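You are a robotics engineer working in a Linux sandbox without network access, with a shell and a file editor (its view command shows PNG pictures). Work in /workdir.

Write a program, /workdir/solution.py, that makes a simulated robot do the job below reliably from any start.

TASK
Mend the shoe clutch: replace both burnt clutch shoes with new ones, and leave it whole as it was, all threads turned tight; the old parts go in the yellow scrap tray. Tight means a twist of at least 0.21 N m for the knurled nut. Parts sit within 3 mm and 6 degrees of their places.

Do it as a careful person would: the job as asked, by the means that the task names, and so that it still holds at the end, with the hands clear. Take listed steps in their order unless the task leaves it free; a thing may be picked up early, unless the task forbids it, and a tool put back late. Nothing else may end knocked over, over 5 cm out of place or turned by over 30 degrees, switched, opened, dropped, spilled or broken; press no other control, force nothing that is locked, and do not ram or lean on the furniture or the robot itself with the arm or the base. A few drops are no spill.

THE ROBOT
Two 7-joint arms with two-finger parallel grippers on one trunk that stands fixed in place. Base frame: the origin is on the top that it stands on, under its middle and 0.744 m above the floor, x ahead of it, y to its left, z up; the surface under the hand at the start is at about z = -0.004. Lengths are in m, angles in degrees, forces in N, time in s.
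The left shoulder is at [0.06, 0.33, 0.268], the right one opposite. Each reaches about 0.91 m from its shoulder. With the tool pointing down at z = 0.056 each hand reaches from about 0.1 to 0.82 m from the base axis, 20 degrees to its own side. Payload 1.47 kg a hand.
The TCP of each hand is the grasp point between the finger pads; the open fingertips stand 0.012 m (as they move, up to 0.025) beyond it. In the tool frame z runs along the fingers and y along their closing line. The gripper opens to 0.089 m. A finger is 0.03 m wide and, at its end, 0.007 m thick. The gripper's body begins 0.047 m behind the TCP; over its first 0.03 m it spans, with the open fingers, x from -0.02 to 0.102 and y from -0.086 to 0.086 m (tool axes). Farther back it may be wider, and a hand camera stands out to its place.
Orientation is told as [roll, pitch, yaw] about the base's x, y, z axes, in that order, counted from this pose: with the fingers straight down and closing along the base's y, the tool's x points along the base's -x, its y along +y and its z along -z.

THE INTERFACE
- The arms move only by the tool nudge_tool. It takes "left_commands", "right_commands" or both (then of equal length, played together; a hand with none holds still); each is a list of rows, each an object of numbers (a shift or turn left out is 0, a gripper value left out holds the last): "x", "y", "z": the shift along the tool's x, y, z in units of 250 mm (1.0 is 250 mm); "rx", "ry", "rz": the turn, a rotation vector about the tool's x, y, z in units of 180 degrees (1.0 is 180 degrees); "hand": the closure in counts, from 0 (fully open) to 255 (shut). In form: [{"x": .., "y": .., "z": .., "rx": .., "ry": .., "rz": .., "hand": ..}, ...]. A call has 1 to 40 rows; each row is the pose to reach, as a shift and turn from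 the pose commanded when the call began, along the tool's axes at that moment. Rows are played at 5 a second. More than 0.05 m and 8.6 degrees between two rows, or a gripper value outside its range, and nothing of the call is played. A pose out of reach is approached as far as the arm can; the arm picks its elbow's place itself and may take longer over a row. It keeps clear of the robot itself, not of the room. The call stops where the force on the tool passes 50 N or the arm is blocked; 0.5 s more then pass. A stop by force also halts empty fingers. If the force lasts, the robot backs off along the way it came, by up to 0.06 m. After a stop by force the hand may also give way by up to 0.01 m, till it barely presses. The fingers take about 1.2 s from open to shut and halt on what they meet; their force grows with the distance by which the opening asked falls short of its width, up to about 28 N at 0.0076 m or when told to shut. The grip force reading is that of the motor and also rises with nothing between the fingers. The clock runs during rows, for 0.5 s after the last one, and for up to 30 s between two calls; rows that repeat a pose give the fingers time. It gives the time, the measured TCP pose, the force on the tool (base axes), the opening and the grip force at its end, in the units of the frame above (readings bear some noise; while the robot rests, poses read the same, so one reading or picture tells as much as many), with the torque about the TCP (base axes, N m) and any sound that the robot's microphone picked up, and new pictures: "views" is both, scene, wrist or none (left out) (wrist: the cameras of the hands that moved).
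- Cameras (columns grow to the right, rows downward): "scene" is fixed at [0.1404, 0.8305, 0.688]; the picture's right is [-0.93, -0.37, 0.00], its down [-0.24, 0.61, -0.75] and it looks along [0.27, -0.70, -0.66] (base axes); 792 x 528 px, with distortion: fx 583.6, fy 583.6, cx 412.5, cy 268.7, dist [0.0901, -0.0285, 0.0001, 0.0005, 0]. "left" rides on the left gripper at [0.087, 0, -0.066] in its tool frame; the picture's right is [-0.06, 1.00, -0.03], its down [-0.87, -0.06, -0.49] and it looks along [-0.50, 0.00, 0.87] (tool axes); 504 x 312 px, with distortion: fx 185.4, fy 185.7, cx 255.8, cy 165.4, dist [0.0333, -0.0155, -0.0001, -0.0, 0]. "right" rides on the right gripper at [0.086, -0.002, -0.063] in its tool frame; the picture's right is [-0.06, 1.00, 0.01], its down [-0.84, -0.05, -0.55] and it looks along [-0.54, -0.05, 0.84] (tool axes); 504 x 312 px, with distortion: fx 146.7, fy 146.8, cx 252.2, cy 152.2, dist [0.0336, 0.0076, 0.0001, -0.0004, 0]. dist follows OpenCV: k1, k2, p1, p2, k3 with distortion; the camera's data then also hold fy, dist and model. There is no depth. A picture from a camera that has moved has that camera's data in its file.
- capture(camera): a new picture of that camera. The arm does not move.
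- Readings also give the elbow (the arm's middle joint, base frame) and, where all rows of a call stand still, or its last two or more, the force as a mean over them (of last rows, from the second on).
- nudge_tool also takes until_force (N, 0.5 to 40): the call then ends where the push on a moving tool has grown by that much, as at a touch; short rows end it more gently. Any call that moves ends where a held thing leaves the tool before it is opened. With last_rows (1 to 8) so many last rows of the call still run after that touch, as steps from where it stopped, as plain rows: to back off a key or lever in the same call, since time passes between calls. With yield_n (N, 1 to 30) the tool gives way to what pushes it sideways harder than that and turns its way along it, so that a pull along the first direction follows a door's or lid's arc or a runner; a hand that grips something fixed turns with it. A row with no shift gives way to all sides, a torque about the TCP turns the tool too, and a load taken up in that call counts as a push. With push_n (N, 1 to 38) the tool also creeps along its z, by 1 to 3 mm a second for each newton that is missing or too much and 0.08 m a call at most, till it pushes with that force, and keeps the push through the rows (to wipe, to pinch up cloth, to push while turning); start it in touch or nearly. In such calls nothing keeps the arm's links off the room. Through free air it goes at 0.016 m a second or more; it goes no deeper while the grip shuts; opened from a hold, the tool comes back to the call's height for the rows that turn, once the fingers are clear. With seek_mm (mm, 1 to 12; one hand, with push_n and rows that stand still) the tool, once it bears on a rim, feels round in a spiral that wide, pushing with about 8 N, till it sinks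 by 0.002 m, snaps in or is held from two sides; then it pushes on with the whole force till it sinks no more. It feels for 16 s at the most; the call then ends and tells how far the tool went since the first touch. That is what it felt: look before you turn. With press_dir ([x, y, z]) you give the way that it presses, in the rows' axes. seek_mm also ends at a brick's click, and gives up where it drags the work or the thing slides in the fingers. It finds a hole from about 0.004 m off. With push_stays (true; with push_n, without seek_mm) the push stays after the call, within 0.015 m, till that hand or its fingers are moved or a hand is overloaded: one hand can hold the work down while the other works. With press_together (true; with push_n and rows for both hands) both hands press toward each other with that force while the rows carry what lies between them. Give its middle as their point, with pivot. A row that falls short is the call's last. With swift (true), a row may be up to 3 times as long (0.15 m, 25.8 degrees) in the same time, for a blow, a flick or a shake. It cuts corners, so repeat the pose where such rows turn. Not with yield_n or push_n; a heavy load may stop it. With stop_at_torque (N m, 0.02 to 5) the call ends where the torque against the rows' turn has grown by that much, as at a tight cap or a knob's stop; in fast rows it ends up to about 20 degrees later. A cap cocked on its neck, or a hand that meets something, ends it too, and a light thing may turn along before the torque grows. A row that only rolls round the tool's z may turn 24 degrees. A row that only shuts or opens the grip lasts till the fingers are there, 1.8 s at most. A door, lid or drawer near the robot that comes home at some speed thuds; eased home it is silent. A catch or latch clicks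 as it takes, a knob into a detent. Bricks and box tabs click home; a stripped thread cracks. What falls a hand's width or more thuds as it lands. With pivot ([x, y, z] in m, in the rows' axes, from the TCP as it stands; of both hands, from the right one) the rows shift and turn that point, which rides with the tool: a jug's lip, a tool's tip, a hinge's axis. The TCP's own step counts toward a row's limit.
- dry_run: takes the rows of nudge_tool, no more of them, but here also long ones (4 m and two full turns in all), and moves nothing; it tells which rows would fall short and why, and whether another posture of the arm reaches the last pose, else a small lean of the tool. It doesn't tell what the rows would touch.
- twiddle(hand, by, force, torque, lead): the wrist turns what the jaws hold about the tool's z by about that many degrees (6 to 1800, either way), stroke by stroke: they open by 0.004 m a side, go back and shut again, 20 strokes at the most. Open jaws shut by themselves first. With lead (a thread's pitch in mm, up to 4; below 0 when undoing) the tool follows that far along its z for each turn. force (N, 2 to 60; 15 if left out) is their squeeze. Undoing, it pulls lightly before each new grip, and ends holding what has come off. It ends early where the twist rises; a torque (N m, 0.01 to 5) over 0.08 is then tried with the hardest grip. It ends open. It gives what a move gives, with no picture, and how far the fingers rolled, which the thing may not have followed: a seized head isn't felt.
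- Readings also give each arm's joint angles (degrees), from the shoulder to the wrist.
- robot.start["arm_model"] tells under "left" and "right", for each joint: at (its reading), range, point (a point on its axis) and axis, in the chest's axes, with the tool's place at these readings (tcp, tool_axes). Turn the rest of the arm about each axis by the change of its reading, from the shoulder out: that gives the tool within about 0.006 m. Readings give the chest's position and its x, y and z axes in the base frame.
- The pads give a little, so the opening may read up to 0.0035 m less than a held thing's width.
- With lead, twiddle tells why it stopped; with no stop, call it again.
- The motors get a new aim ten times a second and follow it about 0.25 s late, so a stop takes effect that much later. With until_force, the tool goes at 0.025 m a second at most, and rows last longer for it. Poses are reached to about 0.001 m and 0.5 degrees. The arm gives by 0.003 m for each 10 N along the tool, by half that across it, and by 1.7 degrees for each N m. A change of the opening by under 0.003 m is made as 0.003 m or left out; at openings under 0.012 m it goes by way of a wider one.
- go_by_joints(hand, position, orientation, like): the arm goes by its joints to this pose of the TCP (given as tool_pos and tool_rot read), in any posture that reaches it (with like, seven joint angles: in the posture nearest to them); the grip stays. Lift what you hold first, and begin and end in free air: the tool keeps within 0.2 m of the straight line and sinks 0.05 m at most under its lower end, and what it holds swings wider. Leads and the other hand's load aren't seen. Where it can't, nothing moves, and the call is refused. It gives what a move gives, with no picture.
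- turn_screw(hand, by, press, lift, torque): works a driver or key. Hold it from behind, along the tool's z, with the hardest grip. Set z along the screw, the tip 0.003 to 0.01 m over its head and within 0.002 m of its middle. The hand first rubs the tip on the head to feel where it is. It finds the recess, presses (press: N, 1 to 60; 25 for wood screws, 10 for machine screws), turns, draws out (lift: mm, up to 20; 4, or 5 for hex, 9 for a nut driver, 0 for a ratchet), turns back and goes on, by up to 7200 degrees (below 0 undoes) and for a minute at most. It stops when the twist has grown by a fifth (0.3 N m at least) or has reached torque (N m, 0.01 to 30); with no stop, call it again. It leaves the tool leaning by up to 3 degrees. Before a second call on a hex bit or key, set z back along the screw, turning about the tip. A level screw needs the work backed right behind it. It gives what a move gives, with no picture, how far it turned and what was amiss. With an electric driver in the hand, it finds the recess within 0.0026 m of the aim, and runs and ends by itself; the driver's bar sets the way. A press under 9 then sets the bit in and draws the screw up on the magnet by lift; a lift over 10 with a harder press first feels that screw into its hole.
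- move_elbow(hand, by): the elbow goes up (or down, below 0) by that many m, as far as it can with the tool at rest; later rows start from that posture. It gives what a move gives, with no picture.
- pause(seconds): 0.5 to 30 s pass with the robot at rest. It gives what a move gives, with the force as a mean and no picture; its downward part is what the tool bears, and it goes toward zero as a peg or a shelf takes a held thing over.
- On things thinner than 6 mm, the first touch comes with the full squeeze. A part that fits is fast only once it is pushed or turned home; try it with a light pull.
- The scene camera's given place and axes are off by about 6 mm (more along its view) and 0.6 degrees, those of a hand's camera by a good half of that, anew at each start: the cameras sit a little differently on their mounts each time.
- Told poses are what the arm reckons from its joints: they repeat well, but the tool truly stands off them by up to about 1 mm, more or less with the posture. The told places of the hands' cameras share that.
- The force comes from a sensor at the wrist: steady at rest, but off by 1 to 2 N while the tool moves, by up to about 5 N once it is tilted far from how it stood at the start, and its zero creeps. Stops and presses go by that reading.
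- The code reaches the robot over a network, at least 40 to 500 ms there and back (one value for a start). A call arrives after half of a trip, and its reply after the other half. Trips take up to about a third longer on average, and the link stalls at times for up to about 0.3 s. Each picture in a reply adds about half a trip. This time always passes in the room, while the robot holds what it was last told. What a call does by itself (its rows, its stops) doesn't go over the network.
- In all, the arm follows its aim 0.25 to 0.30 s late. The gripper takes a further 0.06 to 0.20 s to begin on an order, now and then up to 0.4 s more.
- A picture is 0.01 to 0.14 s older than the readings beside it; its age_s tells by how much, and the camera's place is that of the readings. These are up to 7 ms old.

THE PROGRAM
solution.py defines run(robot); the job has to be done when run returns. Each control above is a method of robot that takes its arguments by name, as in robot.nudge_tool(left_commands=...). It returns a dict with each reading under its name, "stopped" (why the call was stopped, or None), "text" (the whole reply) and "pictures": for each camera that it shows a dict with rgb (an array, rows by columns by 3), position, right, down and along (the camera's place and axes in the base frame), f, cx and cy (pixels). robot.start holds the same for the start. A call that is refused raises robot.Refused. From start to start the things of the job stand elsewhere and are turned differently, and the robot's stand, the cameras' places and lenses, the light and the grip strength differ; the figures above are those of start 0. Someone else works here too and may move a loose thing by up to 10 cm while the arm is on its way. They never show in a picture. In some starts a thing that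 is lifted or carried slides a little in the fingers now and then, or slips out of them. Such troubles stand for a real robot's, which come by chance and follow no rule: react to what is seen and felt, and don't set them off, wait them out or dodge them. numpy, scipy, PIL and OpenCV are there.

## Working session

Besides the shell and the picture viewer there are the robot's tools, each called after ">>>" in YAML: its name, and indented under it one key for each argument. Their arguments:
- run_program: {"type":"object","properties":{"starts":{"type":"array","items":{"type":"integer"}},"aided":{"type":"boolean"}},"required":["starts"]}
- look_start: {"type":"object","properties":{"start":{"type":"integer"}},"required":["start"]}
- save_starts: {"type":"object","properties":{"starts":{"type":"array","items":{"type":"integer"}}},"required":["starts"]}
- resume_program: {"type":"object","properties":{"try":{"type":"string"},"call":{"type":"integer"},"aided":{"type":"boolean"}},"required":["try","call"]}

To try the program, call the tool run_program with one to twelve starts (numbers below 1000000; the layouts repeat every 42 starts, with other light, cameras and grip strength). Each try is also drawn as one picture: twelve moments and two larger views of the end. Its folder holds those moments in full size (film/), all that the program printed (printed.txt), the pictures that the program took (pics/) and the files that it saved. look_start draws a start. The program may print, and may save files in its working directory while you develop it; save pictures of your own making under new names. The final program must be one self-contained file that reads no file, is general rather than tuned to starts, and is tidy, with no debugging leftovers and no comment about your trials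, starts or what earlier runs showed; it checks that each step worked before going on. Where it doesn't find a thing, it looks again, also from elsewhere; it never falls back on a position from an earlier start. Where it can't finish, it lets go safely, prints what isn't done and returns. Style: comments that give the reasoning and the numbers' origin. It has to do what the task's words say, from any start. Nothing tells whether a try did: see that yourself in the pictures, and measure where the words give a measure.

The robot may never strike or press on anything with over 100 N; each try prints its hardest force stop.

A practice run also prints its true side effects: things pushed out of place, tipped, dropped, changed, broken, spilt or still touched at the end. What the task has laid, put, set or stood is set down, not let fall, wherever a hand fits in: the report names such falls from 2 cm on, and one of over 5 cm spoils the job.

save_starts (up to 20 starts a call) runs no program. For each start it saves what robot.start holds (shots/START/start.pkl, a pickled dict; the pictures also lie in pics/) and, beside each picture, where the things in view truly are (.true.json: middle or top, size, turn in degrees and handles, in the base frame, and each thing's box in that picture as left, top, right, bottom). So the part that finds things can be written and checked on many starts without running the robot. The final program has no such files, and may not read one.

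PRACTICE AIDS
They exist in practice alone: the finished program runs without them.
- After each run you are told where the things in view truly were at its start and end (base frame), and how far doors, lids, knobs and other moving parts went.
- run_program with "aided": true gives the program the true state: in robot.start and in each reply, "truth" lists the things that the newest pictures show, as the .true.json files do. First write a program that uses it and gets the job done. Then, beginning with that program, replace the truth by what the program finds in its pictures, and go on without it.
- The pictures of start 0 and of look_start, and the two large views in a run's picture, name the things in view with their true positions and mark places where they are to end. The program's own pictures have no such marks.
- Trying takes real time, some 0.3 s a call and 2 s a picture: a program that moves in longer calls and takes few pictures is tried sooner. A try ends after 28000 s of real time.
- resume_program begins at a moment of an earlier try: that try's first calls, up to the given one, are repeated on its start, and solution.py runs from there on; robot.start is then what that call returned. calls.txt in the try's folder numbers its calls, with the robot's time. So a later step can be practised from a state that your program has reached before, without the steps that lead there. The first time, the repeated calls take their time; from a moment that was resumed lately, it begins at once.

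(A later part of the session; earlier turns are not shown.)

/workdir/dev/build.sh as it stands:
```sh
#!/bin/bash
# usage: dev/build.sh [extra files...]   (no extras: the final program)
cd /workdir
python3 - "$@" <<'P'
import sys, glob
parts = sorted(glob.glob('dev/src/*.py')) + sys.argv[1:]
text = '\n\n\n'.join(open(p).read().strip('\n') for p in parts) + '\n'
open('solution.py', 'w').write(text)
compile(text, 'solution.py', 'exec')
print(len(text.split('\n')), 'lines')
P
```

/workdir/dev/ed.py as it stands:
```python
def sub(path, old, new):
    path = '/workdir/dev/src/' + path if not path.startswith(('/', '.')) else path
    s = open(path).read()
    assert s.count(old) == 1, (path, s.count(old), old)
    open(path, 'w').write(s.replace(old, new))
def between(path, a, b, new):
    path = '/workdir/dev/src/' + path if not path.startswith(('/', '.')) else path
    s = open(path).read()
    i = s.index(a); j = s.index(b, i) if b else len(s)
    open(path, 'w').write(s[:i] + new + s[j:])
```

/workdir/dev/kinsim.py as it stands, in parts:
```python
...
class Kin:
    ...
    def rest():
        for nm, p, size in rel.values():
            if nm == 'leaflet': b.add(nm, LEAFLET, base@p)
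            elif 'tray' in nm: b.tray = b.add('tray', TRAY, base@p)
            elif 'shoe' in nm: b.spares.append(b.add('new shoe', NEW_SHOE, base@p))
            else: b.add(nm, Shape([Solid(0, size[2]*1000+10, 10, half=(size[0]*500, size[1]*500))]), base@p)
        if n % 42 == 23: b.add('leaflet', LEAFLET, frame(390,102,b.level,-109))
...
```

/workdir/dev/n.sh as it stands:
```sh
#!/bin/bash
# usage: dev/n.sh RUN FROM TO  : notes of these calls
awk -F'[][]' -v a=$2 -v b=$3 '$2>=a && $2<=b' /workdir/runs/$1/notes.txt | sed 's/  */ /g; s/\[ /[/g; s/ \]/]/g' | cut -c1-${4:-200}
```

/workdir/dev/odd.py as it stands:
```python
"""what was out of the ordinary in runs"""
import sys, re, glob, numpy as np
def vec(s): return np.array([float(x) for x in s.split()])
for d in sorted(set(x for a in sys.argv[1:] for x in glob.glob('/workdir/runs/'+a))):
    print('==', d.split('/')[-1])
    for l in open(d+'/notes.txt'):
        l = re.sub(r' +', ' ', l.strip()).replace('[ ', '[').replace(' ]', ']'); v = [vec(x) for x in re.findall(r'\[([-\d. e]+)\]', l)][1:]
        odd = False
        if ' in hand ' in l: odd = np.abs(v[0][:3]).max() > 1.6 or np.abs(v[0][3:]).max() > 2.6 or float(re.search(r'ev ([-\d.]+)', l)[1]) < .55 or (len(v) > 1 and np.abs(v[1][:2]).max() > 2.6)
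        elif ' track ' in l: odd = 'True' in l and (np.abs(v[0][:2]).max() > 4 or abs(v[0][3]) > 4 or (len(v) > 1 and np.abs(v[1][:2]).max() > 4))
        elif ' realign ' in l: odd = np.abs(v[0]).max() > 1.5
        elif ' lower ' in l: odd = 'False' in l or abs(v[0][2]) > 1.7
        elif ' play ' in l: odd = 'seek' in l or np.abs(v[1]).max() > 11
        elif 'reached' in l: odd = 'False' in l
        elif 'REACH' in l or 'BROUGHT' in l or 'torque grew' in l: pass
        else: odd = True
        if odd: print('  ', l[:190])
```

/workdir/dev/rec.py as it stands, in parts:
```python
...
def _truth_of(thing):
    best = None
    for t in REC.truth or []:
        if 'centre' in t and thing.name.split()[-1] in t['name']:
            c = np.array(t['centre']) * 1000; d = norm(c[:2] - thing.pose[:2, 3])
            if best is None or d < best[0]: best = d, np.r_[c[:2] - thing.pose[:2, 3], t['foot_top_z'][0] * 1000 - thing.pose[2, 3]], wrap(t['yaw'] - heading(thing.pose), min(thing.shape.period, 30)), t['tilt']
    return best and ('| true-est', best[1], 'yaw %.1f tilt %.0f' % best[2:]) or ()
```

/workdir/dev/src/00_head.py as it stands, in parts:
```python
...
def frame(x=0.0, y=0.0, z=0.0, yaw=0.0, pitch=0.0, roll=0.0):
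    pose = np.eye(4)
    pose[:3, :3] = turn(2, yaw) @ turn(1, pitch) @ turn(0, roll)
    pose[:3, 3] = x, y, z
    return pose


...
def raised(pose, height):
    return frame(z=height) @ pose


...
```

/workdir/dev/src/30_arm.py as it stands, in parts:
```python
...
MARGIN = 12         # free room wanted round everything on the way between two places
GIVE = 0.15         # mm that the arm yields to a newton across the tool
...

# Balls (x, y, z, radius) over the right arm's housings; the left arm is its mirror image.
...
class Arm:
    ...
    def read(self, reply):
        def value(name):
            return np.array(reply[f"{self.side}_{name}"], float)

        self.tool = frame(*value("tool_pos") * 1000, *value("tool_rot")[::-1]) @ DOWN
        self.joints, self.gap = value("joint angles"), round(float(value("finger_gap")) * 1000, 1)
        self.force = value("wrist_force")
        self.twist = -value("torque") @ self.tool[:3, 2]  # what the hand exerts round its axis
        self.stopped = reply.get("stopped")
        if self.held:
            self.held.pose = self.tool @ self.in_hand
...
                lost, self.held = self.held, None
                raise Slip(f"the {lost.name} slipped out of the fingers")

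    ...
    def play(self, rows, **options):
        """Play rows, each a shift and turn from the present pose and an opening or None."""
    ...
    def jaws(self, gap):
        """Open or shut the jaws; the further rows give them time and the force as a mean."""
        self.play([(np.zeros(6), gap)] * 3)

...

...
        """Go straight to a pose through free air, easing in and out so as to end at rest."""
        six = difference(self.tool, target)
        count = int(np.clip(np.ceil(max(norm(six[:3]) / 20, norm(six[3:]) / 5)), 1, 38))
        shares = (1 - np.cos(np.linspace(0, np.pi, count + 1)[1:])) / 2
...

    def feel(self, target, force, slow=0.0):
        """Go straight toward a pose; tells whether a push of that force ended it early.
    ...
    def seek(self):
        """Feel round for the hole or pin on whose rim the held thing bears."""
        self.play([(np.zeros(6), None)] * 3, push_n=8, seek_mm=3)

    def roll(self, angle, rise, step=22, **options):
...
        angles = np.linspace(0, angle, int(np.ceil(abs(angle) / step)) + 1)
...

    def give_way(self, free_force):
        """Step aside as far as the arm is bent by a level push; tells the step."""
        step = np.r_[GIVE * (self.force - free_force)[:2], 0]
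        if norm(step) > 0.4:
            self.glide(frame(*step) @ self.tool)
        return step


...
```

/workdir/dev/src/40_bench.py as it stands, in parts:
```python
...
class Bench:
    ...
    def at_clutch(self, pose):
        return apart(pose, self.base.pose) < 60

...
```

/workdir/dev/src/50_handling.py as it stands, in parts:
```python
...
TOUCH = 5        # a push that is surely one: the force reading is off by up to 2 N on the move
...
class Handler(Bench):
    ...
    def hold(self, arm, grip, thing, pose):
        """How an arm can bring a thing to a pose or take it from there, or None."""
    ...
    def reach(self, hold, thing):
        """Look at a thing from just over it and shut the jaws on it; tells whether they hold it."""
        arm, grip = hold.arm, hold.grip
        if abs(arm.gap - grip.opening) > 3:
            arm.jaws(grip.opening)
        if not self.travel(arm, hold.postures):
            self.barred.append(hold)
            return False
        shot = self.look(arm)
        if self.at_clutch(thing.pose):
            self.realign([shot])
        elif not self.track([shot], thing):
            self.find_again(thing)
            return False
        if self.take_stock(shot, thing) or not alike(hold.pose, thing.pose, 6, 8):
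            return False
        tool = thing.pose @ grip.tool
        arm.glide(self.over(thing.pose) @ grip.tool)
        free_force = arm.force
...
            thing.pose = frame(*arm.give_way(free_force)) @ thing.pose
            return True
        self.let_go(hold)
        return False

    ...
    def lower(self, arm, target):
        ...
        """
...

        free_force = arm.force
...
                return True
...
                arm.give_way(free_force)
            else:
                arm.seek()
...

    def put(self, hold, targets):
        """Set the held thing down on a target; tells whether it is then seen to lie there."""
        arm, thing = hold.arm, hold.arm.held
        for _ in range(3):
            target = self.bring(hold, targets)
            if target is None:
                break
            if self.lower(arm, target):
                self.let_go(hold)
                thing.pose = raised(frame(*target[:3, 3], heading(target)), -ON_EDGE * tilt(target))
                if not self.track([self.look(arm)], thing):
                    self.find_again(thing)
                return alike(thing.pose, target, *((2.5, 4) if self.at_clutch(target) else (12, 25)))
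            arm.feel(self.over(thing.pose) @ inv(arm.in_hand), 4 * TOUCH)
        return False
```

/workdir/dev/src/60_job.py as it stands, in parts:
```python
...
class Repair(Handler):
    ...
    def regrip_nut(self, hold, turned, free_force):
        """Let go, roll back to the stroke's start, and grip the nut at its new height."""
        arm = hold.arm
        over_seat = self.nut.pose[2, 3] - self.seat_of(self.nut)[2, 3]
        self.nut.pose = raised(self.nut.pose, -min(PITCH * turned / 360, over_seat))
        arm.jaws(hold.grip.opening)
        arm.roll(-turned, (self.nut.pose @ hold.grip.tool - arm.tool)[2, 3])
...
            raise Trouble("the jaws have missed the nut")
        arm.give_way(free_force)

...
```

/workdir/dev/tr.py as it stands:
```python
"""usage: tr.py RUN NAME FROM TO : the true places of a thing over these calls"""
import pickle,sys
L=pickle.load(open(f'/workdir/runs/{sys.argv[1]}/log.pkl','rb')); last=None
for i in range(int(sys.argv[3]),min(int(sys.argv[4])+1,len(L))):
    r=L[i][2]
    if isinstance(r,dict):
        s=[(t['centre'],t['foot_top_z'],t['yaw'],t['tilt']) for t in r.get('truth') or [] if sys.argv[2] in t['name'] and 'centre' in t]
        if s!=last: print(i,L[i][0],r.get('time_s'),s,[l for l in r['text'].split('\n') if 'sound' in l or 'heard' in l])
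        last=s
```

```bash
cd /workdir/dev
cat > e1.py <<'E'
from ed import *
sub('30_arm.py','''GIVE = 0.15         # mm that the arm yields to a newton across the tool
''','''GIVE = 0.15         # mm that the arm yields to a newton across the tool
SQUEEZE = 10        # asked to shut this far under a thing's width, the jaws press with full force
''')
sub('30_arm.py','''            if self.gap < self.held_width - 12:  # the jaws are told to shut, so they close on air
''','''            if self.gap < self.held_width - 5 or "left the tool" in str(self.stopped):
''')
between('30_arm.py','    def roll(self','    def give_way','''    def roll(self, angle, rise, step=22, **options):
        """Rise a little and roll the hand round its axis; the last rows bring it to rest."""
        angles = np.linspace(0, angle, int(np.ceil(abs(angle) / step)) + 1)
        self.play([([0, 0, -rise, 0, 0, part], None) for part in [*angles, *[angle] * 3]], **options)

''')
sub('60_job.py','''        if abs(arm.gap - hold.grip.width) > 4:
''','''        if not arm.grip(hold.grip.width):
''')
sub('30_arm.py','''    def glide(self, target, gap=None):''','''    def grip(self, width):
        """Shut the jaws; tells whether they met that width. The pads give by up to 3.5 mm."""
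        self.jaws(width - SQUEEZE)
        return abs(self.gap - width) < 4

    def glide(self, target):''')
sub('30_arm.py','self.play([(share * six, gap) for share in [*shares, 1]])','self.play([(share * six, None) for share in [*shares, 1]])')
sub('50_handling.py','''        if not arm.feel(tool, TOUCH, slow=6):
            arm.jaws(0)
            if abs(arm.gap - grip.width) < 4:  # the pads give by up to 3.5 mm
                thing.pose = frame(*arm.give_way(free_force)) @ thing.pose
                return True
''','''        if not arm.feel(tool, TOUCH, slow=6) and arm.grip(grip.width):
            thing.pose = frame(*arm.give_way(free_force)) @ thing.pose
            return True
''')
between('50_handling.py','        def short():','    def put(self','''        def sinks_home():
            arm.feel(raised(arm.tool, target[2, 3] - arm.held.pose[2, 3] - 4), TOUCH, slow=10)
            return arm.held.pose[2, 3] - target[2, 3] < (2.7 if self.at_clutch(target) else 5)

        free_force = arm.force
        if not self.at_clutch(target):
            return sinks_home()
        height = np.inf
        for _ in range(5):
            if sinks_home():
                return True
            if height - arm.tool[2, 3] > 1.5:  # a new rim: under a push its chamfer shows the way
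                height = arm.tool[2, 3]
                arm.glide(raised(arm.tool, -3))
                arm.give_way(free_force)
            else:
                arm.seek()
        return sinks_home()

''')
E
python3 e1.py; sed -i "s/t\['yaw'\],t\['size'\]/t['yaw'],t['tilt']/" tr.py; python3 - <<'E'
p='/workdir/dev/rec.py'; s=open(p).read()
s=s.replace("(t['foot_top_z'][1] - t['foot_top_z'][0]) * 1000","t['tilt']").replace("'yaw %.1f h %.0f'","'yaw %.1f tilt %.0f'")
open(p,'w').write(s)
E
sed -n '/def lower/,/def put/p' src/50_handling.py; cd ..; dev/build.sh dev/rec.py
```

```text
    def lower(self, arm, target):
        """Lower the held thing till it bears; tells whether that is at the target's height.

        A part that stands on a pin or on the shaft's end is at least 4 mm too high.
        """
        def sinks_home():
            arm.feel(raised(arm.tool, target[2, 3] - arm.held.pose[2, 3] - 4), TOUCH, slow=10)
            return arm.held.pose[2, 3] - target[2, 3] < (2.7 if self.at_clutch(target) else 5)

        free_force = arm.force
        if not self.at_clutch(target):
            return sinks_home()
        height = np.inf
        for _ in range(5):
            if sinks_home():
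                return True
            if height - arm.tool[2, 3] > 1.5:  # a new rim: under a push its chamfer shows the way
                height = arm.tool[2, 3]
                arm.glide(raised(arm.tool, -3))
                arm.give_way(free_force)
            else:
                arm.seek()
        return sinks_home()

    def put(self, hold, targets):
1874 lines
```

```bash
cd /workdir/dev && cat > e1.py <<'E'
from ed import *
between('50_handling.py','        A part that stands on a pin','        height = np.inf','''        On the clutch it meets the pins or the shaft in its last 30 mm, and where it is caught
        on one of them it stands at least 4 mm too high.
        """
        def sinks_home(slow=34, within=2.7):
            arm.feel(raised(arm.tool, target[2, 3] - arm.held.pose[2, 3] - 4), TOUCH, slow)
            return arm.held.pose[2, 3] - target[2, 3] < within

        free_force = arm.force
        if not self.at_clutch(target):
            return sinks_home(10, 5)
''')
E
python3 e1.py; cd ..; dev/build.sh dev/rec.py
```

```text
1875 lines
```

>>> run_program:
  starts: [4,9,10,11,12,13,14,15,16,17,18,19]
  aided: true

```text
start 4: the program ran to its end; ended at 793 s after 305 calls; force stops 0; side effects: none; picture: runs/025_start4/film.png
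truly, at the start (base frame, m): side plate middle [0.201, 0.256, 0.059], turned -78.0 degrees; clutch drum middle [0.201, 0.257, 0.058], turned -78.0 degrees; relined clutch shoe middle [0.099, 0.084, 0.008], turned 93.0 degrees; relined clutch shoe middle [0.335, 0.254, 0.008], turned 13.0 degrees; relined clutch shoe middle [0.167, 0.249, 0.042], turned -168.0 degrees; knurled nut middle [0.201, 0.257, 0.088], turned -78.0 degrees; burnt clutch shoe middle [0.212, 0.289, 0.042], turned 72.0 degrees; yellow scrap tray top [0.131, 0.536, 0.002], turned -73.0 degrees; wheel hood middle [0.351, -0.155, 0.07], turned -122.0 degrees; leaflet middle [0.499, 0.317, 0.131], turned -70.0 degrees; peg holder middle [0.373, -0.234, 0.015], turned -122.0 degrees; tool rest middle [0.344, -0.281, 0.038], turned -122.0 degrees; yellow scrap tray middle [0.131, 0.536, 0.012], turned -73.0 degrees
truly, at the end (base frame, m): side plate middle [0.201, 0.257, 0.059], turned -78.0 degrees; clutch drum middle [0.201, 0.257, 0.058], turned -77.0 degrees; relined clutch shoe middle [0.225, 0.231, 0.042], turned -48.0 degrees; relined clutch shoe middle [0.212, 0.289, 0.042], turned 72.0 degrees; relined clutch shoe middle [0.167, 0.249, 0.042], turned -168.0 degrees; knurled nut middle [0.201, 0.257, 0.088], turned -52.0 degrees; burnt clutch shoe middle [0.152, 0.541, 0.012], turned 17.0 degrees; leaflet middle [0.499, 0.317, 0.131], turned -70.0 degrees; yellow scrap tray middle [0.131, 0.536, 0.012], turned -73.0 degrees
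The nut took 0.38 N m.
The clutch is mended.

start 9: the program ran to its end; ended at 745 s after 363 calls; force stops 0; side effects: none; picture: runs/025_start9/film.png
truly, at the start (base frame, m): side plate middle [0.256, 0.144, 0.052], turned -80.0 degrees; clutch drum middle [0.256, 0.144, 0.051], turned -80.0 degrees; relined clutch shoe middle [0.369, -0.139, 0.001], turned 152.0 degrees; relined clutch shoe middle [0.043, 0.126, 0.001], turned -45.0 degrees; knurled nut middle [0.256, 0.144, 0.081], turned -80.0 degrees; burnt clutch shoe middle [0.268, 0.176, 0.035], turned 70.0 degrees; yellow scrap tray top [0.221, 0.436, -0.005], turned -64.0 degrees; leaflet middle [0.503, 0.295, 0.124], turned -85.0 degrees; yellow scrap tray middle [0.221, 0.436, 0.005], turned -64.0 degrees; wheel hood middle [0.374, -0.295, 0.063], turned -85.0 degrees
truly, at the end (base frame, m): side plate middle [0.257, 0.144, 0.052], turned -80.0 degrees; clutch drum middle [0.257, 0.144, 0.051], turned -81.0 degrees; relined clutch shoe middle [0.269, 0.177, 0.035], turned 70.0 degrees; relined clutch shoe middle [0.279, 0.118, 0.035], turned -50.0 degrees; relined clutch shoe middle [0.222, 0.138, 0.035], turned -170.0 degrees; knurled nut middle [0.256, 0.144, 0.081], turned -24.0 degrees; burnt clutch shoe middle [0.198, 0.423, 0.005], turned 25.0 degrees; burnt clutch shoe middle [0.241, 0.446, 0.005], turned 24.0 degrees; yellow scrap tray top [0.221, 0.436, -0.005], turned -64.0 degrees; leaflet middle [0.503, 0.295, 0.124], turned -85.0 degrees; yellow scrap tray middle [0.221, 0.436, 0.005], turned -64.0 degrees
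Note: the side plate slipped out of the fingers; looking for it.
The nut took 0.36 N m.
The clutch is mended.

start 10: the program ran to its end; ended at 400 s after 188 calls; force stops 0; side effects: none; picture: runs/025_start10/film.png
truly, at the start (base frame, m): side plate middle [0.264, 0.315, 0.058], turned -94.0 degrees; clutch drum middle [0.265, 0.316, 0.057], turned -94.0 degrees; relined clutch shoe middle [0.289, -0.049, 0.007], turned 51.0 degrees; relined clutch shoe middle [0.181, 0.071, 0.007], turned -63.0 degrees; knurled nut middle [0.265, 0.316, 0.087], turned -94.0 degrees; burnt clutch shoe middle [0.279, 0.285, 0.041], turned -64.0 degrees; yellow scrap tray top [0.276, 0.636, 0.001], turned -107.0 degrees; wheel hood middle [0.163, -0.147, 0.069], turned -87.0 degrees; leaflet middle [0.453, 0.257, 0.13], turned -97.0 degrees; yellow scrap tray middle [0.276, 0.636, 0.011], turned -107.0 degrees; tool rest middle [0.23, -0.253, 0.037], turned -87.0 degrees
truly, at the end (base frame, m): side plate middle [0.264, 0.315, 0.058], turned -94.0 degrees; clutch drum middle [0.264, 0.316, 0.057], turned -97.0 degrees; relined clutch shoe middle [0.289, -0.049, 0.007], turned 51.0 degrees; relined clutch shoe middle [0.181, 0.071, 0.007], turned -63.0 degrees; relined clutch shoe middle [0.23, 0.318, 0.041], turned 176.0 degrees; knurled nut middle [0.176, 0.202, 0.004], turned 41.0 degrees; burnt clutch shoe middle [0.279, 0.285, 0.041], turned -64.0 degrees; burnt clutch shoe middle [0.284, 0.343, 0.041], turned 56.0 degrees; yellow scrap tray top [0.276, 0.636, 0.001], turned -107.0 degrees; leaflet middle [0.453, 0.257, 0.13], turned -97.0 degrees; yellow scrap tray middle [0.276, 0.636, 0.011], turned -107.0 degrees
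Note: the drum slipped out of the fingers; looking for it.
Stopped: the drum could not be moved. Not done: take off the drum, find the side plate, take off the side plate, find the burnt shoes, lay the burnt shoes in the tray, fit the new shoes, put back the side plate, put back the drum, tighten the nut.

start 11: the program ran to its end; ended at 452 s after 192 calls; force stops 0; side effects: none; picture: runs/025_start11/film.png
truly, at the start (base frame, m): side plate middle [0.298, 0.149, 0.057], turned -100.0 degrees; clutch drum middle [0.299, 0.149, 0.056], turned -100.0 degrees; relined clutch shoe middle [0.227, -0.042, 0.006], turned 21.0 degrees; relined clutch shoe middle [0.149, -0.156, 0.006], turned 120.0 degrees; knurled nut middle [0.299, 0.149, 0.086], turned -100.0 degrees; yellow scrap tray top [0.354, 0.435, 0.0], turned -81.0 degrees; yellow scrap tray middle [0.354, 0.435, 0.01], turned -81.0 degrees; leaflet middle [0.525, 0.148, 0.129], turned -111.0 degrees; wheel hood middle [0.257, -0.239, 0.068], turned -103.0 degrees
truly, at the end (base frame, m): side plate middle [0.336, -0.102, 0.003], turned -90.0 degrees; clutch drum middle [0.16, 0.051, 0.02], turned -100.0 degrees; relined clutch shoe middle [0.227, -0.042, 0.006], turned 21.0 degrees; relined clutch shoe middle [0.149, -0.156, 0.006], turned 120.0 degrees; relined clutch shoe middle [0.264, 0.155, 0.04], turned 170.0 degrees; knurled nut middle [0.359, 0.259, 0.003], turned 45.0 degrees; burnt clutch shoe middle [0.378, 0.438, 0.01], turned 9.0 degrees; burnt clutch shoe middle [0.328, 0.429, 0.01], turned 9.0 degrees; yellow scrap tray top [0.354, 0.435, 0.0], turned -81.0 degrees; yellow scrap tray middle [0.354, 0.435, 0.01], turned -81.0 degrees; leaflet middle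 [0.525, 0.148, 0.129], turned -111.0 degrees; wheel hood middle [0.257, -0.239, 0.068], turned -103.0 degrees; tool rest middle [0.293, -0.36, 0.036], turned -103.0 degrees
Stopped: no hand has room to move the new shoe. Not done: fit the new shoes, put back the side plate, put back the drum, tighten the nut.

start 12: the program ran to its end; ended at 686 s after 313 calls; force stops 0; side effects: none; picture: runs/025_start12/film.png
truly, at the start (base frame, m): side plate middle [0.218, 0.22, 0.055], turned -81.0 degrees; clutch drum middle [0.218, 0.221, 0.053], turned -81.0 degrees; relined clutch shoe middle [0.082, 0.142, 0.004], turned 153.0 degrees; relined clutch shoe middle [0.253, 0.008, 0.004], turned 69.0 degrees; knurled nut middle [0.218, 0.221, 0.084], turned -81.0 degrees; burnt clutch shoe middle [0.24, 0.195, 0.038], turned -51.0 degrees; burnt clutch shoe middle [0.23, 0.252, 0.038], turned 69.0 degrees; leaflet middle [0.526, 0.3, 0.127], turned -78.0 degrees; yellow scrap tray middle [0.178, 0.497, 0.008], turned -84.0 degrees; wheel hood middle [0.305, -0.239, 0.066], turned -80.0 degrees
truly, at the end (base frame, m): side plate middle [0.218, 0.22, 0.055], turned -81.0 degrees; clutch drum middle [0.219, 0.221, 0.053], turned -80.0 degrees; relined clutch shoe middle [0.231, 0.254, 0.038], turned 69.0 degrees; relined clutch shoe middle [0.241, 0.194, 0.038], turned -51.0 degrees; relined clutch shoe middle [0.184, 0.215, 0.038], turned -171.0 degrees; knurled nut middle [0.218, 0.221, 0.084], turned 4.0 degrees; burnt clutch shoe middle [0.201, 0.499, 0.008], turned 6.0 degrees; burnt clutch shoe middle [0.155, 0.495, 0.008], turned 6.0 degrees; yellow scrap tray top [0.178, 0.497, -0.002], turned -84.0 degrees; leaflet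 middle [0.526, 0.3, 0.127], turned -78.0 degrees; yellow scrap tray middle [0.178, 0.497, 0.008], turned -84.0 degrees
The nut took 0.38 N m.
The clutch is mended.

start 13: the program ran to its end; ended at 735 s after 347 calls; force stops 0; side effects: none; picture: runs/025_start13/film.png
truly, at the start (base frame, m): side plate middle [0.221, -0.002, 0.053], turned -104.0 degrees; clutch drum middle [0.221, -0.002, 0.052], turned -104.0 degrees; relined clutch shoe middle [0.329, 0.083, 0.002], turned 13.0 degrees; relined clutch shoe middle [0.184, -0.288, 0.002], turned 98.0 degrees; knurled nut middle [0.221, -0.002, 0.082], turned -104.0 degrees; burnt clutch shoe middle [0.23, -0.034, 0.036], turned -74.0 degrees; burnt clutch shoe middle [0.245, 0.022, 0.036], turned 46.0 degrees; yellow scrap tray top [0.27, 0.275, -0.004], turned -85.0 degrees; leaflet middle [0.477, -0.153, 0.125], turned -102.0 degrees; yellow scrap tray middle [0.27, 0.275, 0.006], turned -85.0 degrees
truly, at the end (base frame, m): side plate middle [0.221, -0.002, 0.053], turned -104.0 degrees; clutch drum middle [0.222, -0.001, 0.052], turned -104.0 degrees; relined clutch shoe middle [0.23, -0.036, 0.036], turned -75.0 degrees; relined clutch shoe middle [0.246, 0.024, 0.036], turned 45.0 degrees; relined clutch shoe middle [0.187, 0.007, 0.036], turned 166.0 degrees; knurled nut middle [0.221, -0.002, 0.082], turned -54.0 degrees; burnt clutch shoe middle [0.294, 0.279, 0.006], turned 5.0 degrees; burnt clutch shoe middle [0.247, 0.273, 0.006], turned 6.0 degrees; yellow scrap tray top [0.27, 0.275, -0.004], turned -85.0 degrees; leaflet middle [0.477, -0.153, 0.125], turned -102.0 degrees; yellow scrap tray middle [0.27, 0.275, 0.006], turned -85.0 degrees
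The nut took 0.32 N m.
The clutch is mended.

start 14: the program ran to its end; ended at 689 s after 328 calls; force stops 0; side effects: none; picture: runs/025_start14/film.png
truly, at the start (base frame, m): side plate middle [0.267, 0.199, 0.059], turned -92.0 degrees; clutch drum middle [0.268, 0.199, 0.058], turned -92.0 degrees; relined clutch shoe middle [0.321, -0.012, 0.008], turned 172.0 degrees; relined clutch shoe middle [0.429, 0.205, 0.008], turned -160.0 degrees; relined clutch shoe middle [0.233, 0.201, 0.042], turned 178.0 degrees; knurled nut middle [0.268, 0.199, 0.088], turned -92.0 degrees; burnt clutch shoe middle [0.286, 0.228, 0.042], turned 58.0 degrees; yellow scrap tray top [0.263, 0.48, 0.002], turned -104.0 degrees; leaflet middle [0.567, 0.114, 0.131], turned -92.0 degrees; yellow scrap tray middle [0.263, 0.48, 0.012], turned -104.0 degrees; wheel hood middle [0.265, -0.257, 0.07], turned -104.0 degrees
truly, at the end (base frame, m): side plate middle [0.267, 0.2, 0.059], turned -93.0 degrees; clutch drum middle [0.268, 0.2, 0.058], turned -93.0 degrees; relined clutch shoe middle [0.284, 0.169, 0.042], turned -63.0 degrees; relined clutch shoe middle [0.287, 0.229, 0.042], turned 58.0 degrees; relined clutch shoe middle [0.233, 0.201, 0.042], turned 178.0 degrees; knurled nut middle [0.268, 0.199, 0.088], turned 24.0 degrees; burnt clutch shoe middle [0.234, 0.486, 0.012], turned -14.0 degrees; burnt clutch shoe middle [0.284, 0.474, 0.012], turned 165.0 degrees; yellow scrap tray top [0.263, 0.48, 0.002], turned -104.0 degrees; leaflet middle [0.567, 0.114, 0.131], turned -92.0 degrees; yellow scrap tray middle [0.263, 0.48, 0.012], turned -104.0 degrees
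The nut took 0.33 N m.
The clutch is mended.

start 15: the program ran to its end; ended at 845 s after 341 calls; force stops 0; side effects: none; picture: runs/025_start15/film.png
truly, at the start (base frame, m): side plate middle [0.266, 0.162, 0.058], turned -89.0 degrees; clutch drum middle [0.266, 0.162, 0.057], turned -89.0 degrees; relined clutch shoe middle [0.128, 0.029, 0.008], turned -127.0 degrees; relined clutch shoe middle [0.223, -0.005, 0.008], turned -30.0 degrees; relined clutch shoe middle [0.231, 0.162, 0.042], turned -179.0 degrees; knurled nut middle [0.266, 0.162, 0.087], turned -89.0 degrees; burnt clutch shoe middle [0.283, 0.133, 0.042], turned -59.0 degrees; burnt clutch shoe middle [0.283, 0.191, 0.042], turned 61.0 degrees; yellow scrap tray top [0.249, 0.45, 0.002], turned -80.0 degrees; yellow scrap tray middle [0.249, 0.45, 0.012], turned -80.0 degrees; wheel hood middle [0.286, -0.288, 0.07], turned -61.0 degrees; leaflet middle [0.552, 0.293, 0.13], turned -81.0 degrees
truly, at the end (base frame, m): side plate middle [0.266, 0.162, 0.058], turned -90.0 degrees; clutch drum middle [0.266, 0.162, 0.057], turned -89.0 degrees; relined clutch shoe middle [0.284, 0.193, 0.042], turned 61.0 degrees; relined clutch shoe middle [0.284, 0.132, 0.042], turned -59.0 degrees; relined clutch shoe middle [0.231, 0.162, 0.042], turned -179.0 degrees; knurled nut middle [0.266, 0.162, 0.087], turned -20.0 degrees; burnt clutch shoe middle [0.223, 0.446, 0.012], turned 9.0 degrees; burnt clutch shoe middle [0.271, 0.455, 0.012], turned 10.0 degrees; yellow scrap tray top [0.249, 0.45, 0.002], turned -80.0 degrees; leaflet middle [0.552, 0.293, 0.13], turned -81.0 degrees; yellow scrap tray middle [0.249, 0.45, 0.012], turned -80.0 degrees;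 wheel hood middle [0.286, -0.288, 0.07], turned -61.0 degrees
Note: the nut slipped out of the fingers; looking for it.
The nut took 0.33 N m.
The clutch is mended.

start 16: the program ran to its end; ended at 716 s after 337 calls; force stops 0; side effects: none; picture: runs/025_start16/film.png
truly, at the start (base frame, m): side plate middle [0.267, 0.184, 0.052], turned -96.0 degrees; clutch drum middle [0.268, 0.184, 0.051], turned -96.0 degrees; relined clutch shoe middle [0.222, -0.071, 0.001], turned -42.0 degrees; relined clutch shoe middle [0.262, -0.141, 0.001], turned 56.0 degrees; knurled nut middle [0.268, 0.184, 0.081], turned -96.0 degrees; burnt clutch shoe middle [0.288, 0.211, 0.035], turned 54.0 degrees; yellow scrap tray top [0.296, 0.454, -0.005], turned -96.0 degrees; leaflet middle [0.529, 0.238, 0.124], turned -105.0 degrees; yellow scrap tray middle [0.296, 0.454, 0.005], turned -96.0 degrees
truly, at the end (base frame, m): side plate middle [0.268, 0.184, 0.052], turned -96.0 degrees; clutch drum middle [0.269, 0.184, 0.051], turned -96.0 degrees; relined clutch shoe middle [0.282, 0.152, 0.035], turned -67.0 degrees; relined clutch shoe middle [0.289, 0.213, 0.035], turned 54.0 degrees; relined clutch shoe middle [0.233, 0.188, 0.035], turned 174.0 degrees; knurled nut middle [0.268, 0.184, 0.081], turned -3.0 degrees; burnt clutch shoe middle [0.269, 0.457, 0.005], turned -6.0 degrees; burnt clutch shoe middle [0.32, 0.452, 0.005], turned -5.0 degrees; yellow scrap tray top [0.296, 0.454, -0.005], turned -96.0 degrees; leaflet middle [0.529, 0.238, 0.124], turned -105.0 degrees; yellow scrap tray middle [0.296, 0.454, 0.005], turned -96.0 degrees
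The nut took 0.31 N m.
The clutch is mended.

start 17: the program ran to its end; ended at 770 s after 337 calls; force stops 0; side effects: none; picture: runs/025_start17/film.png
truly, at the start (base frame, m): side plate middle [0.223, 0.27, 0.058], turned -79.0 degrees; clutch drum middle [0.224, 0.27, 0.057], turned -79.0 degrees; relined clutch shoe middle [0.306, 0.129, 0.007], turned -8.0 degrees; relined clutch shoe middle [0.075, 0.182, 0.007], turned 14.0 degrees; knurled nut middle [0.224, 0.27, 0.087], turned -79.0 degrees; burnt clutch shoe middle [0.245, 0.245, 0.041], turned -49.0 degrees; burnt clutch shoe middle [0.235, 0.302, 0.041], turned 71.0 degrees; leaflet middle [0.47, 0.367, 0.13], turned -92.0 degrees; wheel hood middle [0.312, -0.153, 0.069], turned -124.0 degrees; yellow scrap tray middle [0.152, 0.539, 0.011], turned -96.0 degrees; peg holder middle [0.332, -0.234, 0.014], turned -124.0 degrees; tool rest middle [0.301, -0.279, 0.037], turned -124.0 degrees
truly, at the end (base frame, m): side plate middle [0.224, 0.27, 0.058], turned -80.0 degrees; clutch drum middle [0.223, 0.271, 0.057], turned -80.0 degrees; relined clutch shoe middle [0.247, 0.244, 0.041], turned -49.0 degrees; relined clutch shoe middle [0.235, 0.304, 0.041], turned 71.0 degrees; relined clutch shoe middle [0.189, 0.264, 0.041], turned -169.0 degrees; knurled nut middle [0.224, 0.27, 0.087], turned 37.0 degrees; burnt clutch shoe middle [0.174, 0.537, 0.011], turned -6.0 degrees; burnt clutch shoe middle [0.128, 0.542, 0.011], turned -5.0 degrees; yellow scrap tray top [0.152, 0.539, 0.001], turned -96.0 degrees; leaflet middle [0.47, 0.367, 0.13], turned -92.0 degrees; yellow scrap tray middle [0.152, 0.539, 0.011], turned -96.0 degrees
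Note: the burnt shoe slipped out of the fingers; looking for it.
The nut took 0.34 N m.
The clutch is mended.

start 18: the program ran to its end; ended at 761 s after 332 calls; force stops 0; side effects: none; picture: runs/025_start18/film.png
truly, at the start (base frame, m): side plate middle [0.258, 0.198, 0.052], turned -80.0 degrees; clutch drum middle [0.259, 0.199, 0.051], turned -80.0 degrees; relined clutch shoe middle [0.314, 0.021, 0.002], turned -41.0 degrees; relined clutch shoe middle [0.151, -0.108, 0.002], turned 179.0 degrees; knurled nut middle [0.259, 0.199, 0.081], turned -80.0 degrees; burnt clutch shoe middle [0.27, 0.23, 0.036], turned 70.0 degrees; yellow scrap tray top [0.178, 0.478, -0.004], turned -68.0 degrees; leaflet middle [0.549, 0.228, 0.125], turned -67.0 degrees; yellow scrap tray middle [0.178, 0.478, 0.006], turned -68.0 degrees; wheel hood middle [0.319, -0.283, 0.064], turned -70.0 degrees
truly, at the end (base frame, m): side plate middle [0.259, 0.199, 0.052], turned -80.0 degrees; clutch drum middle [0.259, 0.199, 0.051], turned -81.0 degrees; relined clutch shoe middle [0.281, 0.172, 0.036], turned -51.0 degrees; relined clutch shoe middle [0.271, 0.231, 0.036], turned 70.0 degrees; relined clutch shoe middle [0.224, 0.193, 0.036], turned -170.0 degrees; knurled nut middle [0.259, 0.199, 0.081], turned 53.0 degrees; burnt clutch shoe middle [0.154, 0.468, 0.006], turned 23.0 degrees; burnt clutch shoe middle [0.202, 0.489, 0.006], turned 22.0 degrees; yellow scrap tray top [0.179, 0.478, -0.004], turned -68.0 degrees; leaflet middle [0.549, 0.228, 0.125], turned -67.0 degrees; yellow scrap tray middle [0.179, 0.478, 0.006], turned -68.0 degrees
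The nut took 0.28 N m.
The clutch is mended.

start 19: the program ran to its end; ended at 347 s after 169 calls; force stops 0; side effects: sc burnt is still touched; picture: runs/025_start19/film.png
truly, at the start (base frame, m): side plate middle [0.293, 0.172, 0.059], turned -102.0 degrees; clutch drum middle [0.294, 0.172, 0.058], turned -102.0 degrees; relined clutch shoe middle [0.105, 0.131, 0.009], turned 31.0 degrees; relined clutch shoe middle [0.32, 0.0, 0.009], turned -165.0 degrees; knurled nut middle [0.294, 0.172, 0.088], turned -102.0 degrees; burnt clutch shoe middle [0.316, 0.197, 0.043], turned 48.0 degrees; yellow scrap tray top [0.343, 0.454, 0.003], turned -93.0 degrees; yellow scrap tray middle [0.343, 0.454, 0.013], turned -93.0 degrees; leaflet middle [0.59, 0.221, 0.132], turned -115.0 degrees; wheel hood middle [0.199, -0.254, 0.071], turned -91.0 degrees
truly, at the end (base frame, m): side plate middle [0.323, 0.309, 0.005], turned -70.0 degrees; clutch drum middle [0.178, 0.014, 0.023], turned -80.0 degrees; relined clutch shoe middle [0.105, 0.131, 0.009], turned 31.0 degrees; relined clutch shoe middle [0.32, 0.0, 0.009], turned -165.0 degrees; relined clutch shoe middle [0.259, 0.179, 0.043], turned 168.0 degrees; knurled nut middle [0.428, 0.225, 0.005], turned -39.0 degrees; burnt clutch shoe middle [0.259, 0.557, 0.191], turned 150.0 degrees; yellow scrap tray top [0.343, 0.454, 0.003], turned -93.0 degrees; yellow scrap tray middle [0.343, 0.454, 0.013], turned -93.0 degrees; wheel hood middle [0.199, -0.254, 0.071], turned -91.0 degrees
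ell(self, None, None, *a, **k); r = f(self, *a, **k); tell(self, pre, [r], *a, **k); return r
                                                                 ~~~~^^^^^^^^^^^^^^^^^^^^^^^^^
  File "solution.py", line 1866, in _t_bring
    if r is not None: note('BROUGHT', r[0][:3, 3], heading(r[0]))
                                      ~~~~^^^^^^^
TypeError: 'NoneType' object is not subscriptable
```

```bash
cd /workdir; sed -i "s/if r is not None: note('BROUGHT', r\[0\]\[:3, 3\], heading(r\[0\]))/if r is not None: note('BROUGHT', r[0][:3, 3], heading(r[0])) if r[0] is not None else note('NOT brought')/" dev/rec.py; python3 dev/odd.py '025_*' | grep -v "cpu" | cut -c1-170
```

```text
== 025_start10
   [90] t=214.0 REFUSED go_by_joints it found no way there; nothing moved
   [91] t=214.0 REFUSED go_by_joints it found no way there; nothing moved
   [92] t=214.0 REFUSED go_by_joints it found no way there; nothing moved
   [94] t=216.1 REFUSED go_by_joints it found no way there; nothing moved
   [96] t=217.5 REFUSED go_by_joints it found no way there; nothing moved
   [97] t=217.5 REFUSED go_by_joints it found no way there; nothing moved
   [98] t=217.5 REFUSED go_by_joints it found no way there; nothing moved
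   [99] t=217.5 REFUSED go_by_joints it found no way there; nothing moved
   [101] t=222.2 REFUSED go_by_joints it found no way there; nothing moved
   [103] t=223.5 REFUSED go_by_joints it found no way there; nothing moved
   [120] t=256.8 nudge_tool stopped in row 12 (right hand): the held thing left the tool; the commanded pose is now the measured one
   [138] t=293.0 reached False drum right cost 9.42 [264.31 316.5 -3.02]
   [144] t=306.0 reached False drum right cost 6.98 [264.39 316.31 -3.01]
   [150] t=318.8 reached False drum right cost 7.03 [264.45 315.97 -2.96]
   [156] t=331.6 reached False drum right cost 7.48 [264.54 315.7 -2.91]
   [162] t=344.4 reached False drum right cost 7.53 [264.69 315.6 -2.87]
   [168] t=357.3 reached False drum right cost 7.52 [264.74 315.7 -2.82]
   [174] t=370.3 reached False drum right cost 7.16 [264.81 315.91 -2.77]
   [180] t=383.6 reached False drum right cost 7.39 [264.34 315.76 -2.7]
   [186] t=396.4 reached False drum right cost 7.56 [264.64 316.07 -2.66]
== 025_start11
   [91] t=227.5 lower nut True [0.52 0.67 1.81 -0.08 0.33 0.05] | true-est [0.44 -1.42 -1.38] yaw -0.1 tilt 0
   [96] t=235.3 track new shoe True [-140.68 112.83 0. -23.62] ev 0.65 | true-est [172.53 -53.84 0.33] yaw -6.5 tilt 0
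   [96] t=235.3 reached False drum left cost 8.83 [297.97 149.71 31.38]
   [104] t=252.6 in hand drum [-0.94 0.06 -0.59 0.26 3.52 0.31] ev 0.65 gap 30.80 | true-est [-1.49 -1.75 -5.9] yaw 0.2 tilt 4
   [124] t=296.3 in hand side plate [0.7 0.09 3.19 0.04 0.26 -0.22] ev 0.92 gap 32.90 | true-est [-0.39 -0.52 -0.35] yaw -0.1 tilt 0
   [128] t=306.2 lower side plate False [-0.11 0.26 18.9 -0.2 0.28 0.06] | true-est [-1.48 0.03 -12.71] yaw -0.1 tilt 13
   [131] t=310.3 in hand side plate [-3.63 -0.3 -0.16 -0.36 13.3 0.62] ev 0.87 gap 32.90 | true-est [1.48 -1.92 -14.43] yaw 0.9 tilt 13
   [135] t=319.9 lower side plate False [-0.9 -0.33 17.1 -0.17 -0.11 0.24] | true-est [-1.46 -0.9 -13.91] yaw 0.8 tilt 14
   [138] t=324.6 in hand side plate [-4.63 -0.13 -0.48 0.16 12.63 -0.48] ev 0.85 gap 32.90 | true-est [2.7 -1.89 -27.95] yaw 2.4 tilt 27
   [140] t=328.5 track new shoe True [60.15 -124.23 0. -99.18] ev 0.74 | true-est [-0.2 -0.85 0.41] yaw 0.2 tilt 0
   [182] t=427.1 in hand burnt shoe [-0.55 0.15 -0.83 -0.19 2.67 -0.61] ev 0.73 gap 77.30 | true-est [-0.24 0.15 0.03] yaw 0.2 tilt 0
== 025_start12
   [90] t=202.8 in hand nut [0.59 -0.33 2.2 0.29 1.36 -0.12] ev 0.77 gap 30.00 | true-est [0.66 -1.35 -0.99] yaw -0.0 tilt 0
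   [106] t=236.2 in hand drum [1.68 -0.17 0.95 0.46 -8.24 1.41] ev 0.86 gap 32.00 | true-est [3.37 1.5 -11.48] yaw 0.9 tilt 9
   [145] t=311.6 in hand burnt shoe [-1.61 -0.04 0.57 0.12 3.05 -0.79] ev 0.64 gap 77.20 | true-est [-0.67 0.23 0.63] yaw -0.2 tilt 0
== 025_start13
   [102] t=210.3 in hand drum [0.62 0.23 0.09 -0.06 -3.68 0.01] ev 0.87 gap 31.90 | true-est [-2.65 -0.39 -4.83] yaw 0.1 tilt 4
   [215] t=445.4 nudge_tool the right tool went since the first touch: [-0.0011, -0.0001, -0.0005] | stopped in row 3 (right hand): it sank and bears again, or is held fr
   [215] t=445.4 play right 3 [0. 0. 0. 0. 0. 0.] None {'push_n': 8, 'seek_mm': 3} -> z 45.40 gap 77.20 F [-0.1 0.4 -2.3] T -0.01 j7 135.50 STOP
   [260] t=540.3 in hand nut [-0.14 0.04 -0.14 -0.02 1.85 0.01] ev 0.54 gap 29.50 | true-est [-0.03 -0.85 0.16] yaw 0.0 tilt 0
== 025_start14
== 025_start15
   [89] t=229.8 in hand nut [1.2 0.06 3.03 -0.08 1.77 0.04] ev 0.71 gap 29.30 | true-est [-1.21 -0.63 -3.06] yaw 0.1 tilt 1
   [93] t=239.2 lower nut True [-0.74 -0.63 2.49 0.19 -0.16 0.17] | true-est [-1. -0.62 -2.01] yaw -0.2 tilt 0
   [162] t=406.9 in hand burnt shoe [-0.24 0.09 0.52 -0. 2.67 -0.47] ev 0.83 gap 77.10 | true-est [-0.51 0.26 -2.57] yaw -0.1 tilt 8
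   [241] t=594.8 go_by_joints heard: thud | stopped (right hand): the held thing left the tool; the commanded pose is now the measured one
   [244] t=598.4 track nut True [-6.49 -8.78 0. 0.4] ev 0.63 | true-est [-1.35 0.08 -0.01] yaw -0.0 tilt 0
== 025_start16
   [89] t=199.6 track tray True [-13.75 14.85 -0. 89.87] ev 0.60 | true-est [17.14 12.95 1.23] yaw -0.4 tilt 0
   [91] t=201.7 track tray True [0.08 -0.04 0. -0.08] ev 0.60 | true-est [17.22 12.91 1.23] yaw -0.3 tilt 0
   [93] t=208.4 lower nut True [-0.2 -0.56 1.83 -0.12 -0.22 -0.12] | true-est [-0.64 0.21 -1.58] yaw 0.1 tilt 0
   [104] t=227.8 in hand drum [-1.93 0.04 0.52 -0.63 7.08 1.25] ev 0.78 gap 32.00 | true-est [0.96 -3.11 -11.34] yaw 0.2 tilt 7
   [145] t=309.0 track tray True [-15.26 -14.04 0. -89.89] ev 0.89 | true-est [0.63 0.46 1.23] yaw -0.4 tilt 0
   [164] t=343.2 in hand burnt shoe [0.19 -0. 1.54 -0.14 -4.71 0.91] ev 0.84 gap 77.20 | true-est [1.1 -0.06 0.33] yaw -0.4 tilt 3
   [246] t=507.9 in hand nut [-0.71 -0.12 -1.13 0.12 0.64 -0.02] ev 0.49 gap 29.60 | true-est [0.5 -0.25 0.09] yaw 0.3 tilt 0
   [251] t=520.2 nudge_tool the right tool went since the first touch: [-0.0016, -0.0016, -0.006] | stopped in row 3 (right hand): it sank and bears again, or is held fro
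   [251] t=520.2 play right 3 [0. 0. 0. 0. 0. 0.] None {'push_n': 8, 'seek_mm': 3} -> z 107.60 gap 29.60 F [0.7 0.9 0.3] T 0.00 j7 -13.40 STOP
== 025_start17
   [139] t=311.9 nudge_tool stopped in row 13 (left hand): the held thing left the tool; the commanded pose is now the measured one
   [144] t=320.1 track burnt shoe True [115.77 -83.64 0. -146.22] ev 0.76 | true-est [1.1 -0.54 -0.5] yaw -0.1 tilt 0
== 025_start18
   [178] t=408.5 lower new shoe True [-0.68 0.48 2.04 0.2 0.45 -0.01] | true-est [-0.08 -1.26 -0.65] yaw 1.3 tilt 1
== 025_start19
   [162] t=338.3 REFUSED go_by_joints it found no way there; nothing moved
   [163] t=338.3 REFUSED go_by_joints it found no way there; nothing moved
   [165] t=340.0 REFUSED go_by_joints it found no way there; nothing moved
   [167] t=343.4 REFUSED go_by_joints it found no way there; nothing moved
   [169] t=347.0 REFUSED go_by_joints it found no way there; nothing moved
   [169] t=347.0 Traceback (most recent call last):
   File "solution.py", line 1839, in run
   try: _run(REC)
   ~~~~^^^^^
   File "solution.py", line 1802, in run
   steps[0][1]()
   ~~~~~~~~~~~^^
   File "solution.py", line 1762, in scrap_burnt_shoes
   self.move(shoe, functools.partial(self.tray_slots, shoe))
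   ~~~~~~~~~^^^^^^^^^^^^^^^^^^^^^^^^^^^^^^^^^^^^^^^^^^^^^^^^
   File "solution.py", line 1421, in move
   if self.reach(pick, thing) and self.deliver(pick, thing, goal) and goal is targets:
   ~~~~~~~~~~~~^^^^^^^^^^^^^^^^^^^
   File "solution.py", line 1428, in deliver
   if self.lift(hold, thing) and self.put(hold, targets):
   ~~~~~~~~^^^^^^^^^^^^^^^
   File "solution.py", line 1563, in put
   target = self.bring(hold, targets)
   File "solution.py", line 1847, in g
   pre = tell(self, None, None, *a, **k); r = f(self, *a, **k); tell(self, pre, [r], *a, **k); return r
   ~~~~^^^^^^^^^^^^^^^^^^^^^^^^^
   File "solution.py", line 1866, in _t_bring
   ~~~~^^^^^^^
   TypeError: 'NoneType' object is not subscriptable
   
== 025_start4
== 025_start9
   [93] t=210.2 lower nut True [-0.15 0.37 2.37 0.04 0.28 0.09] | true-est [-1.98 1.12 -2.58] yaw -0.1 tilt 2
   [156] t=327.8 in hand burnt shoe [-1.06 0.01 -0.29 -0.01 2.96 0.31] ev 0.83 gap 77.10 | true-est [-1.18 -0.66 -2.95] yaw 0.5 tilt 8
   [166] t=344.3 track new shoe True [-89.72 34.84 0. 5.81] ev 0.95 | true-est [-0.32 -0.29 0.46] yaw -0.6 tilt 0
   [166] t=344.3 reached False new shoe right cost 39.41 [6.32 214.29 -9.46]
   [174] t=361.7 REFUSED go_by_joints it found no way there; nothing moved
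   [175] t=361.7 REFUSED go_by_joints it found no way there; nothing moved
   [177] t=367.2 REFUSED go_by_joints it found no way there; nothing moved
   [179] t=368.6 REFUSED go_by_joints it found no way there; nothing moved
   [181] t=369.6 REFUSED go_by_joints it found no way there; nothing moved
   [182] t=369.6 REFUSED go_by_joints it found no way there; nothing moved
   [183] t=369.6 REFUSED go_by_joints it found no way there; nothing moved
   [184] t=369.6 REFUSED go_by_joints it found no way there; nothing moved
   [185] t=369.6 REFUSED go_by_joints it found no way there; nothing moved
   [186] t=369.6 REFUSED go_by_joints it found no way there; nothing moved
   [229] t=472.6 nudge_tool the right tool went since the first touch: [-0.0002, -0.0006, -0.0084] | stopped in row 3 (right hand): it sank and bears again, or is held fr
   [229] t=472.6 play right 3 [0. 0. 0. 0. 0. 0.] None {'push_n': 8, 'seek_mm': 3} -> z 46.10 gap 77.10 F [-0.2 0.9 -1.8] T -0.01 j7 -0.70 STOP
   [241] t=495.1 nudge_tool stopped in row 13 (right hand): the held thing left the tool; the commanded pose is now the measured one
   [244] t=498.3 track side plate True [-7.82 3.1 0. -0.68] ev 0.86 | true-est [-1.35 -0.59 0.05] yaw 0.8 tilt 0
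   [281] t=569.1 in hand nut [-0.31 -0.44 0.77 0.37 2.19 -0.26] ev 0.48 gap 29.60 | true-est [-0.55 0.11 -0.43] yaw 0.2 tilt 1
   [283] t=570.3 in hand nut [0.19 0.17 0.35 -0.13 1.76 0.17] ev 0.50 gap 29.30 | true-est [0.39 -1.15 -0.58] yaw 0.1 tilt 1
   [285] t=571.6 in hand nut [-0.09 0.31 -0.39 -0.26 0.06 0.56] ev 0.50 gap 29.30 | true-est [0.02 -1.22 -1.67] yaw -0.1 tilt 3
```

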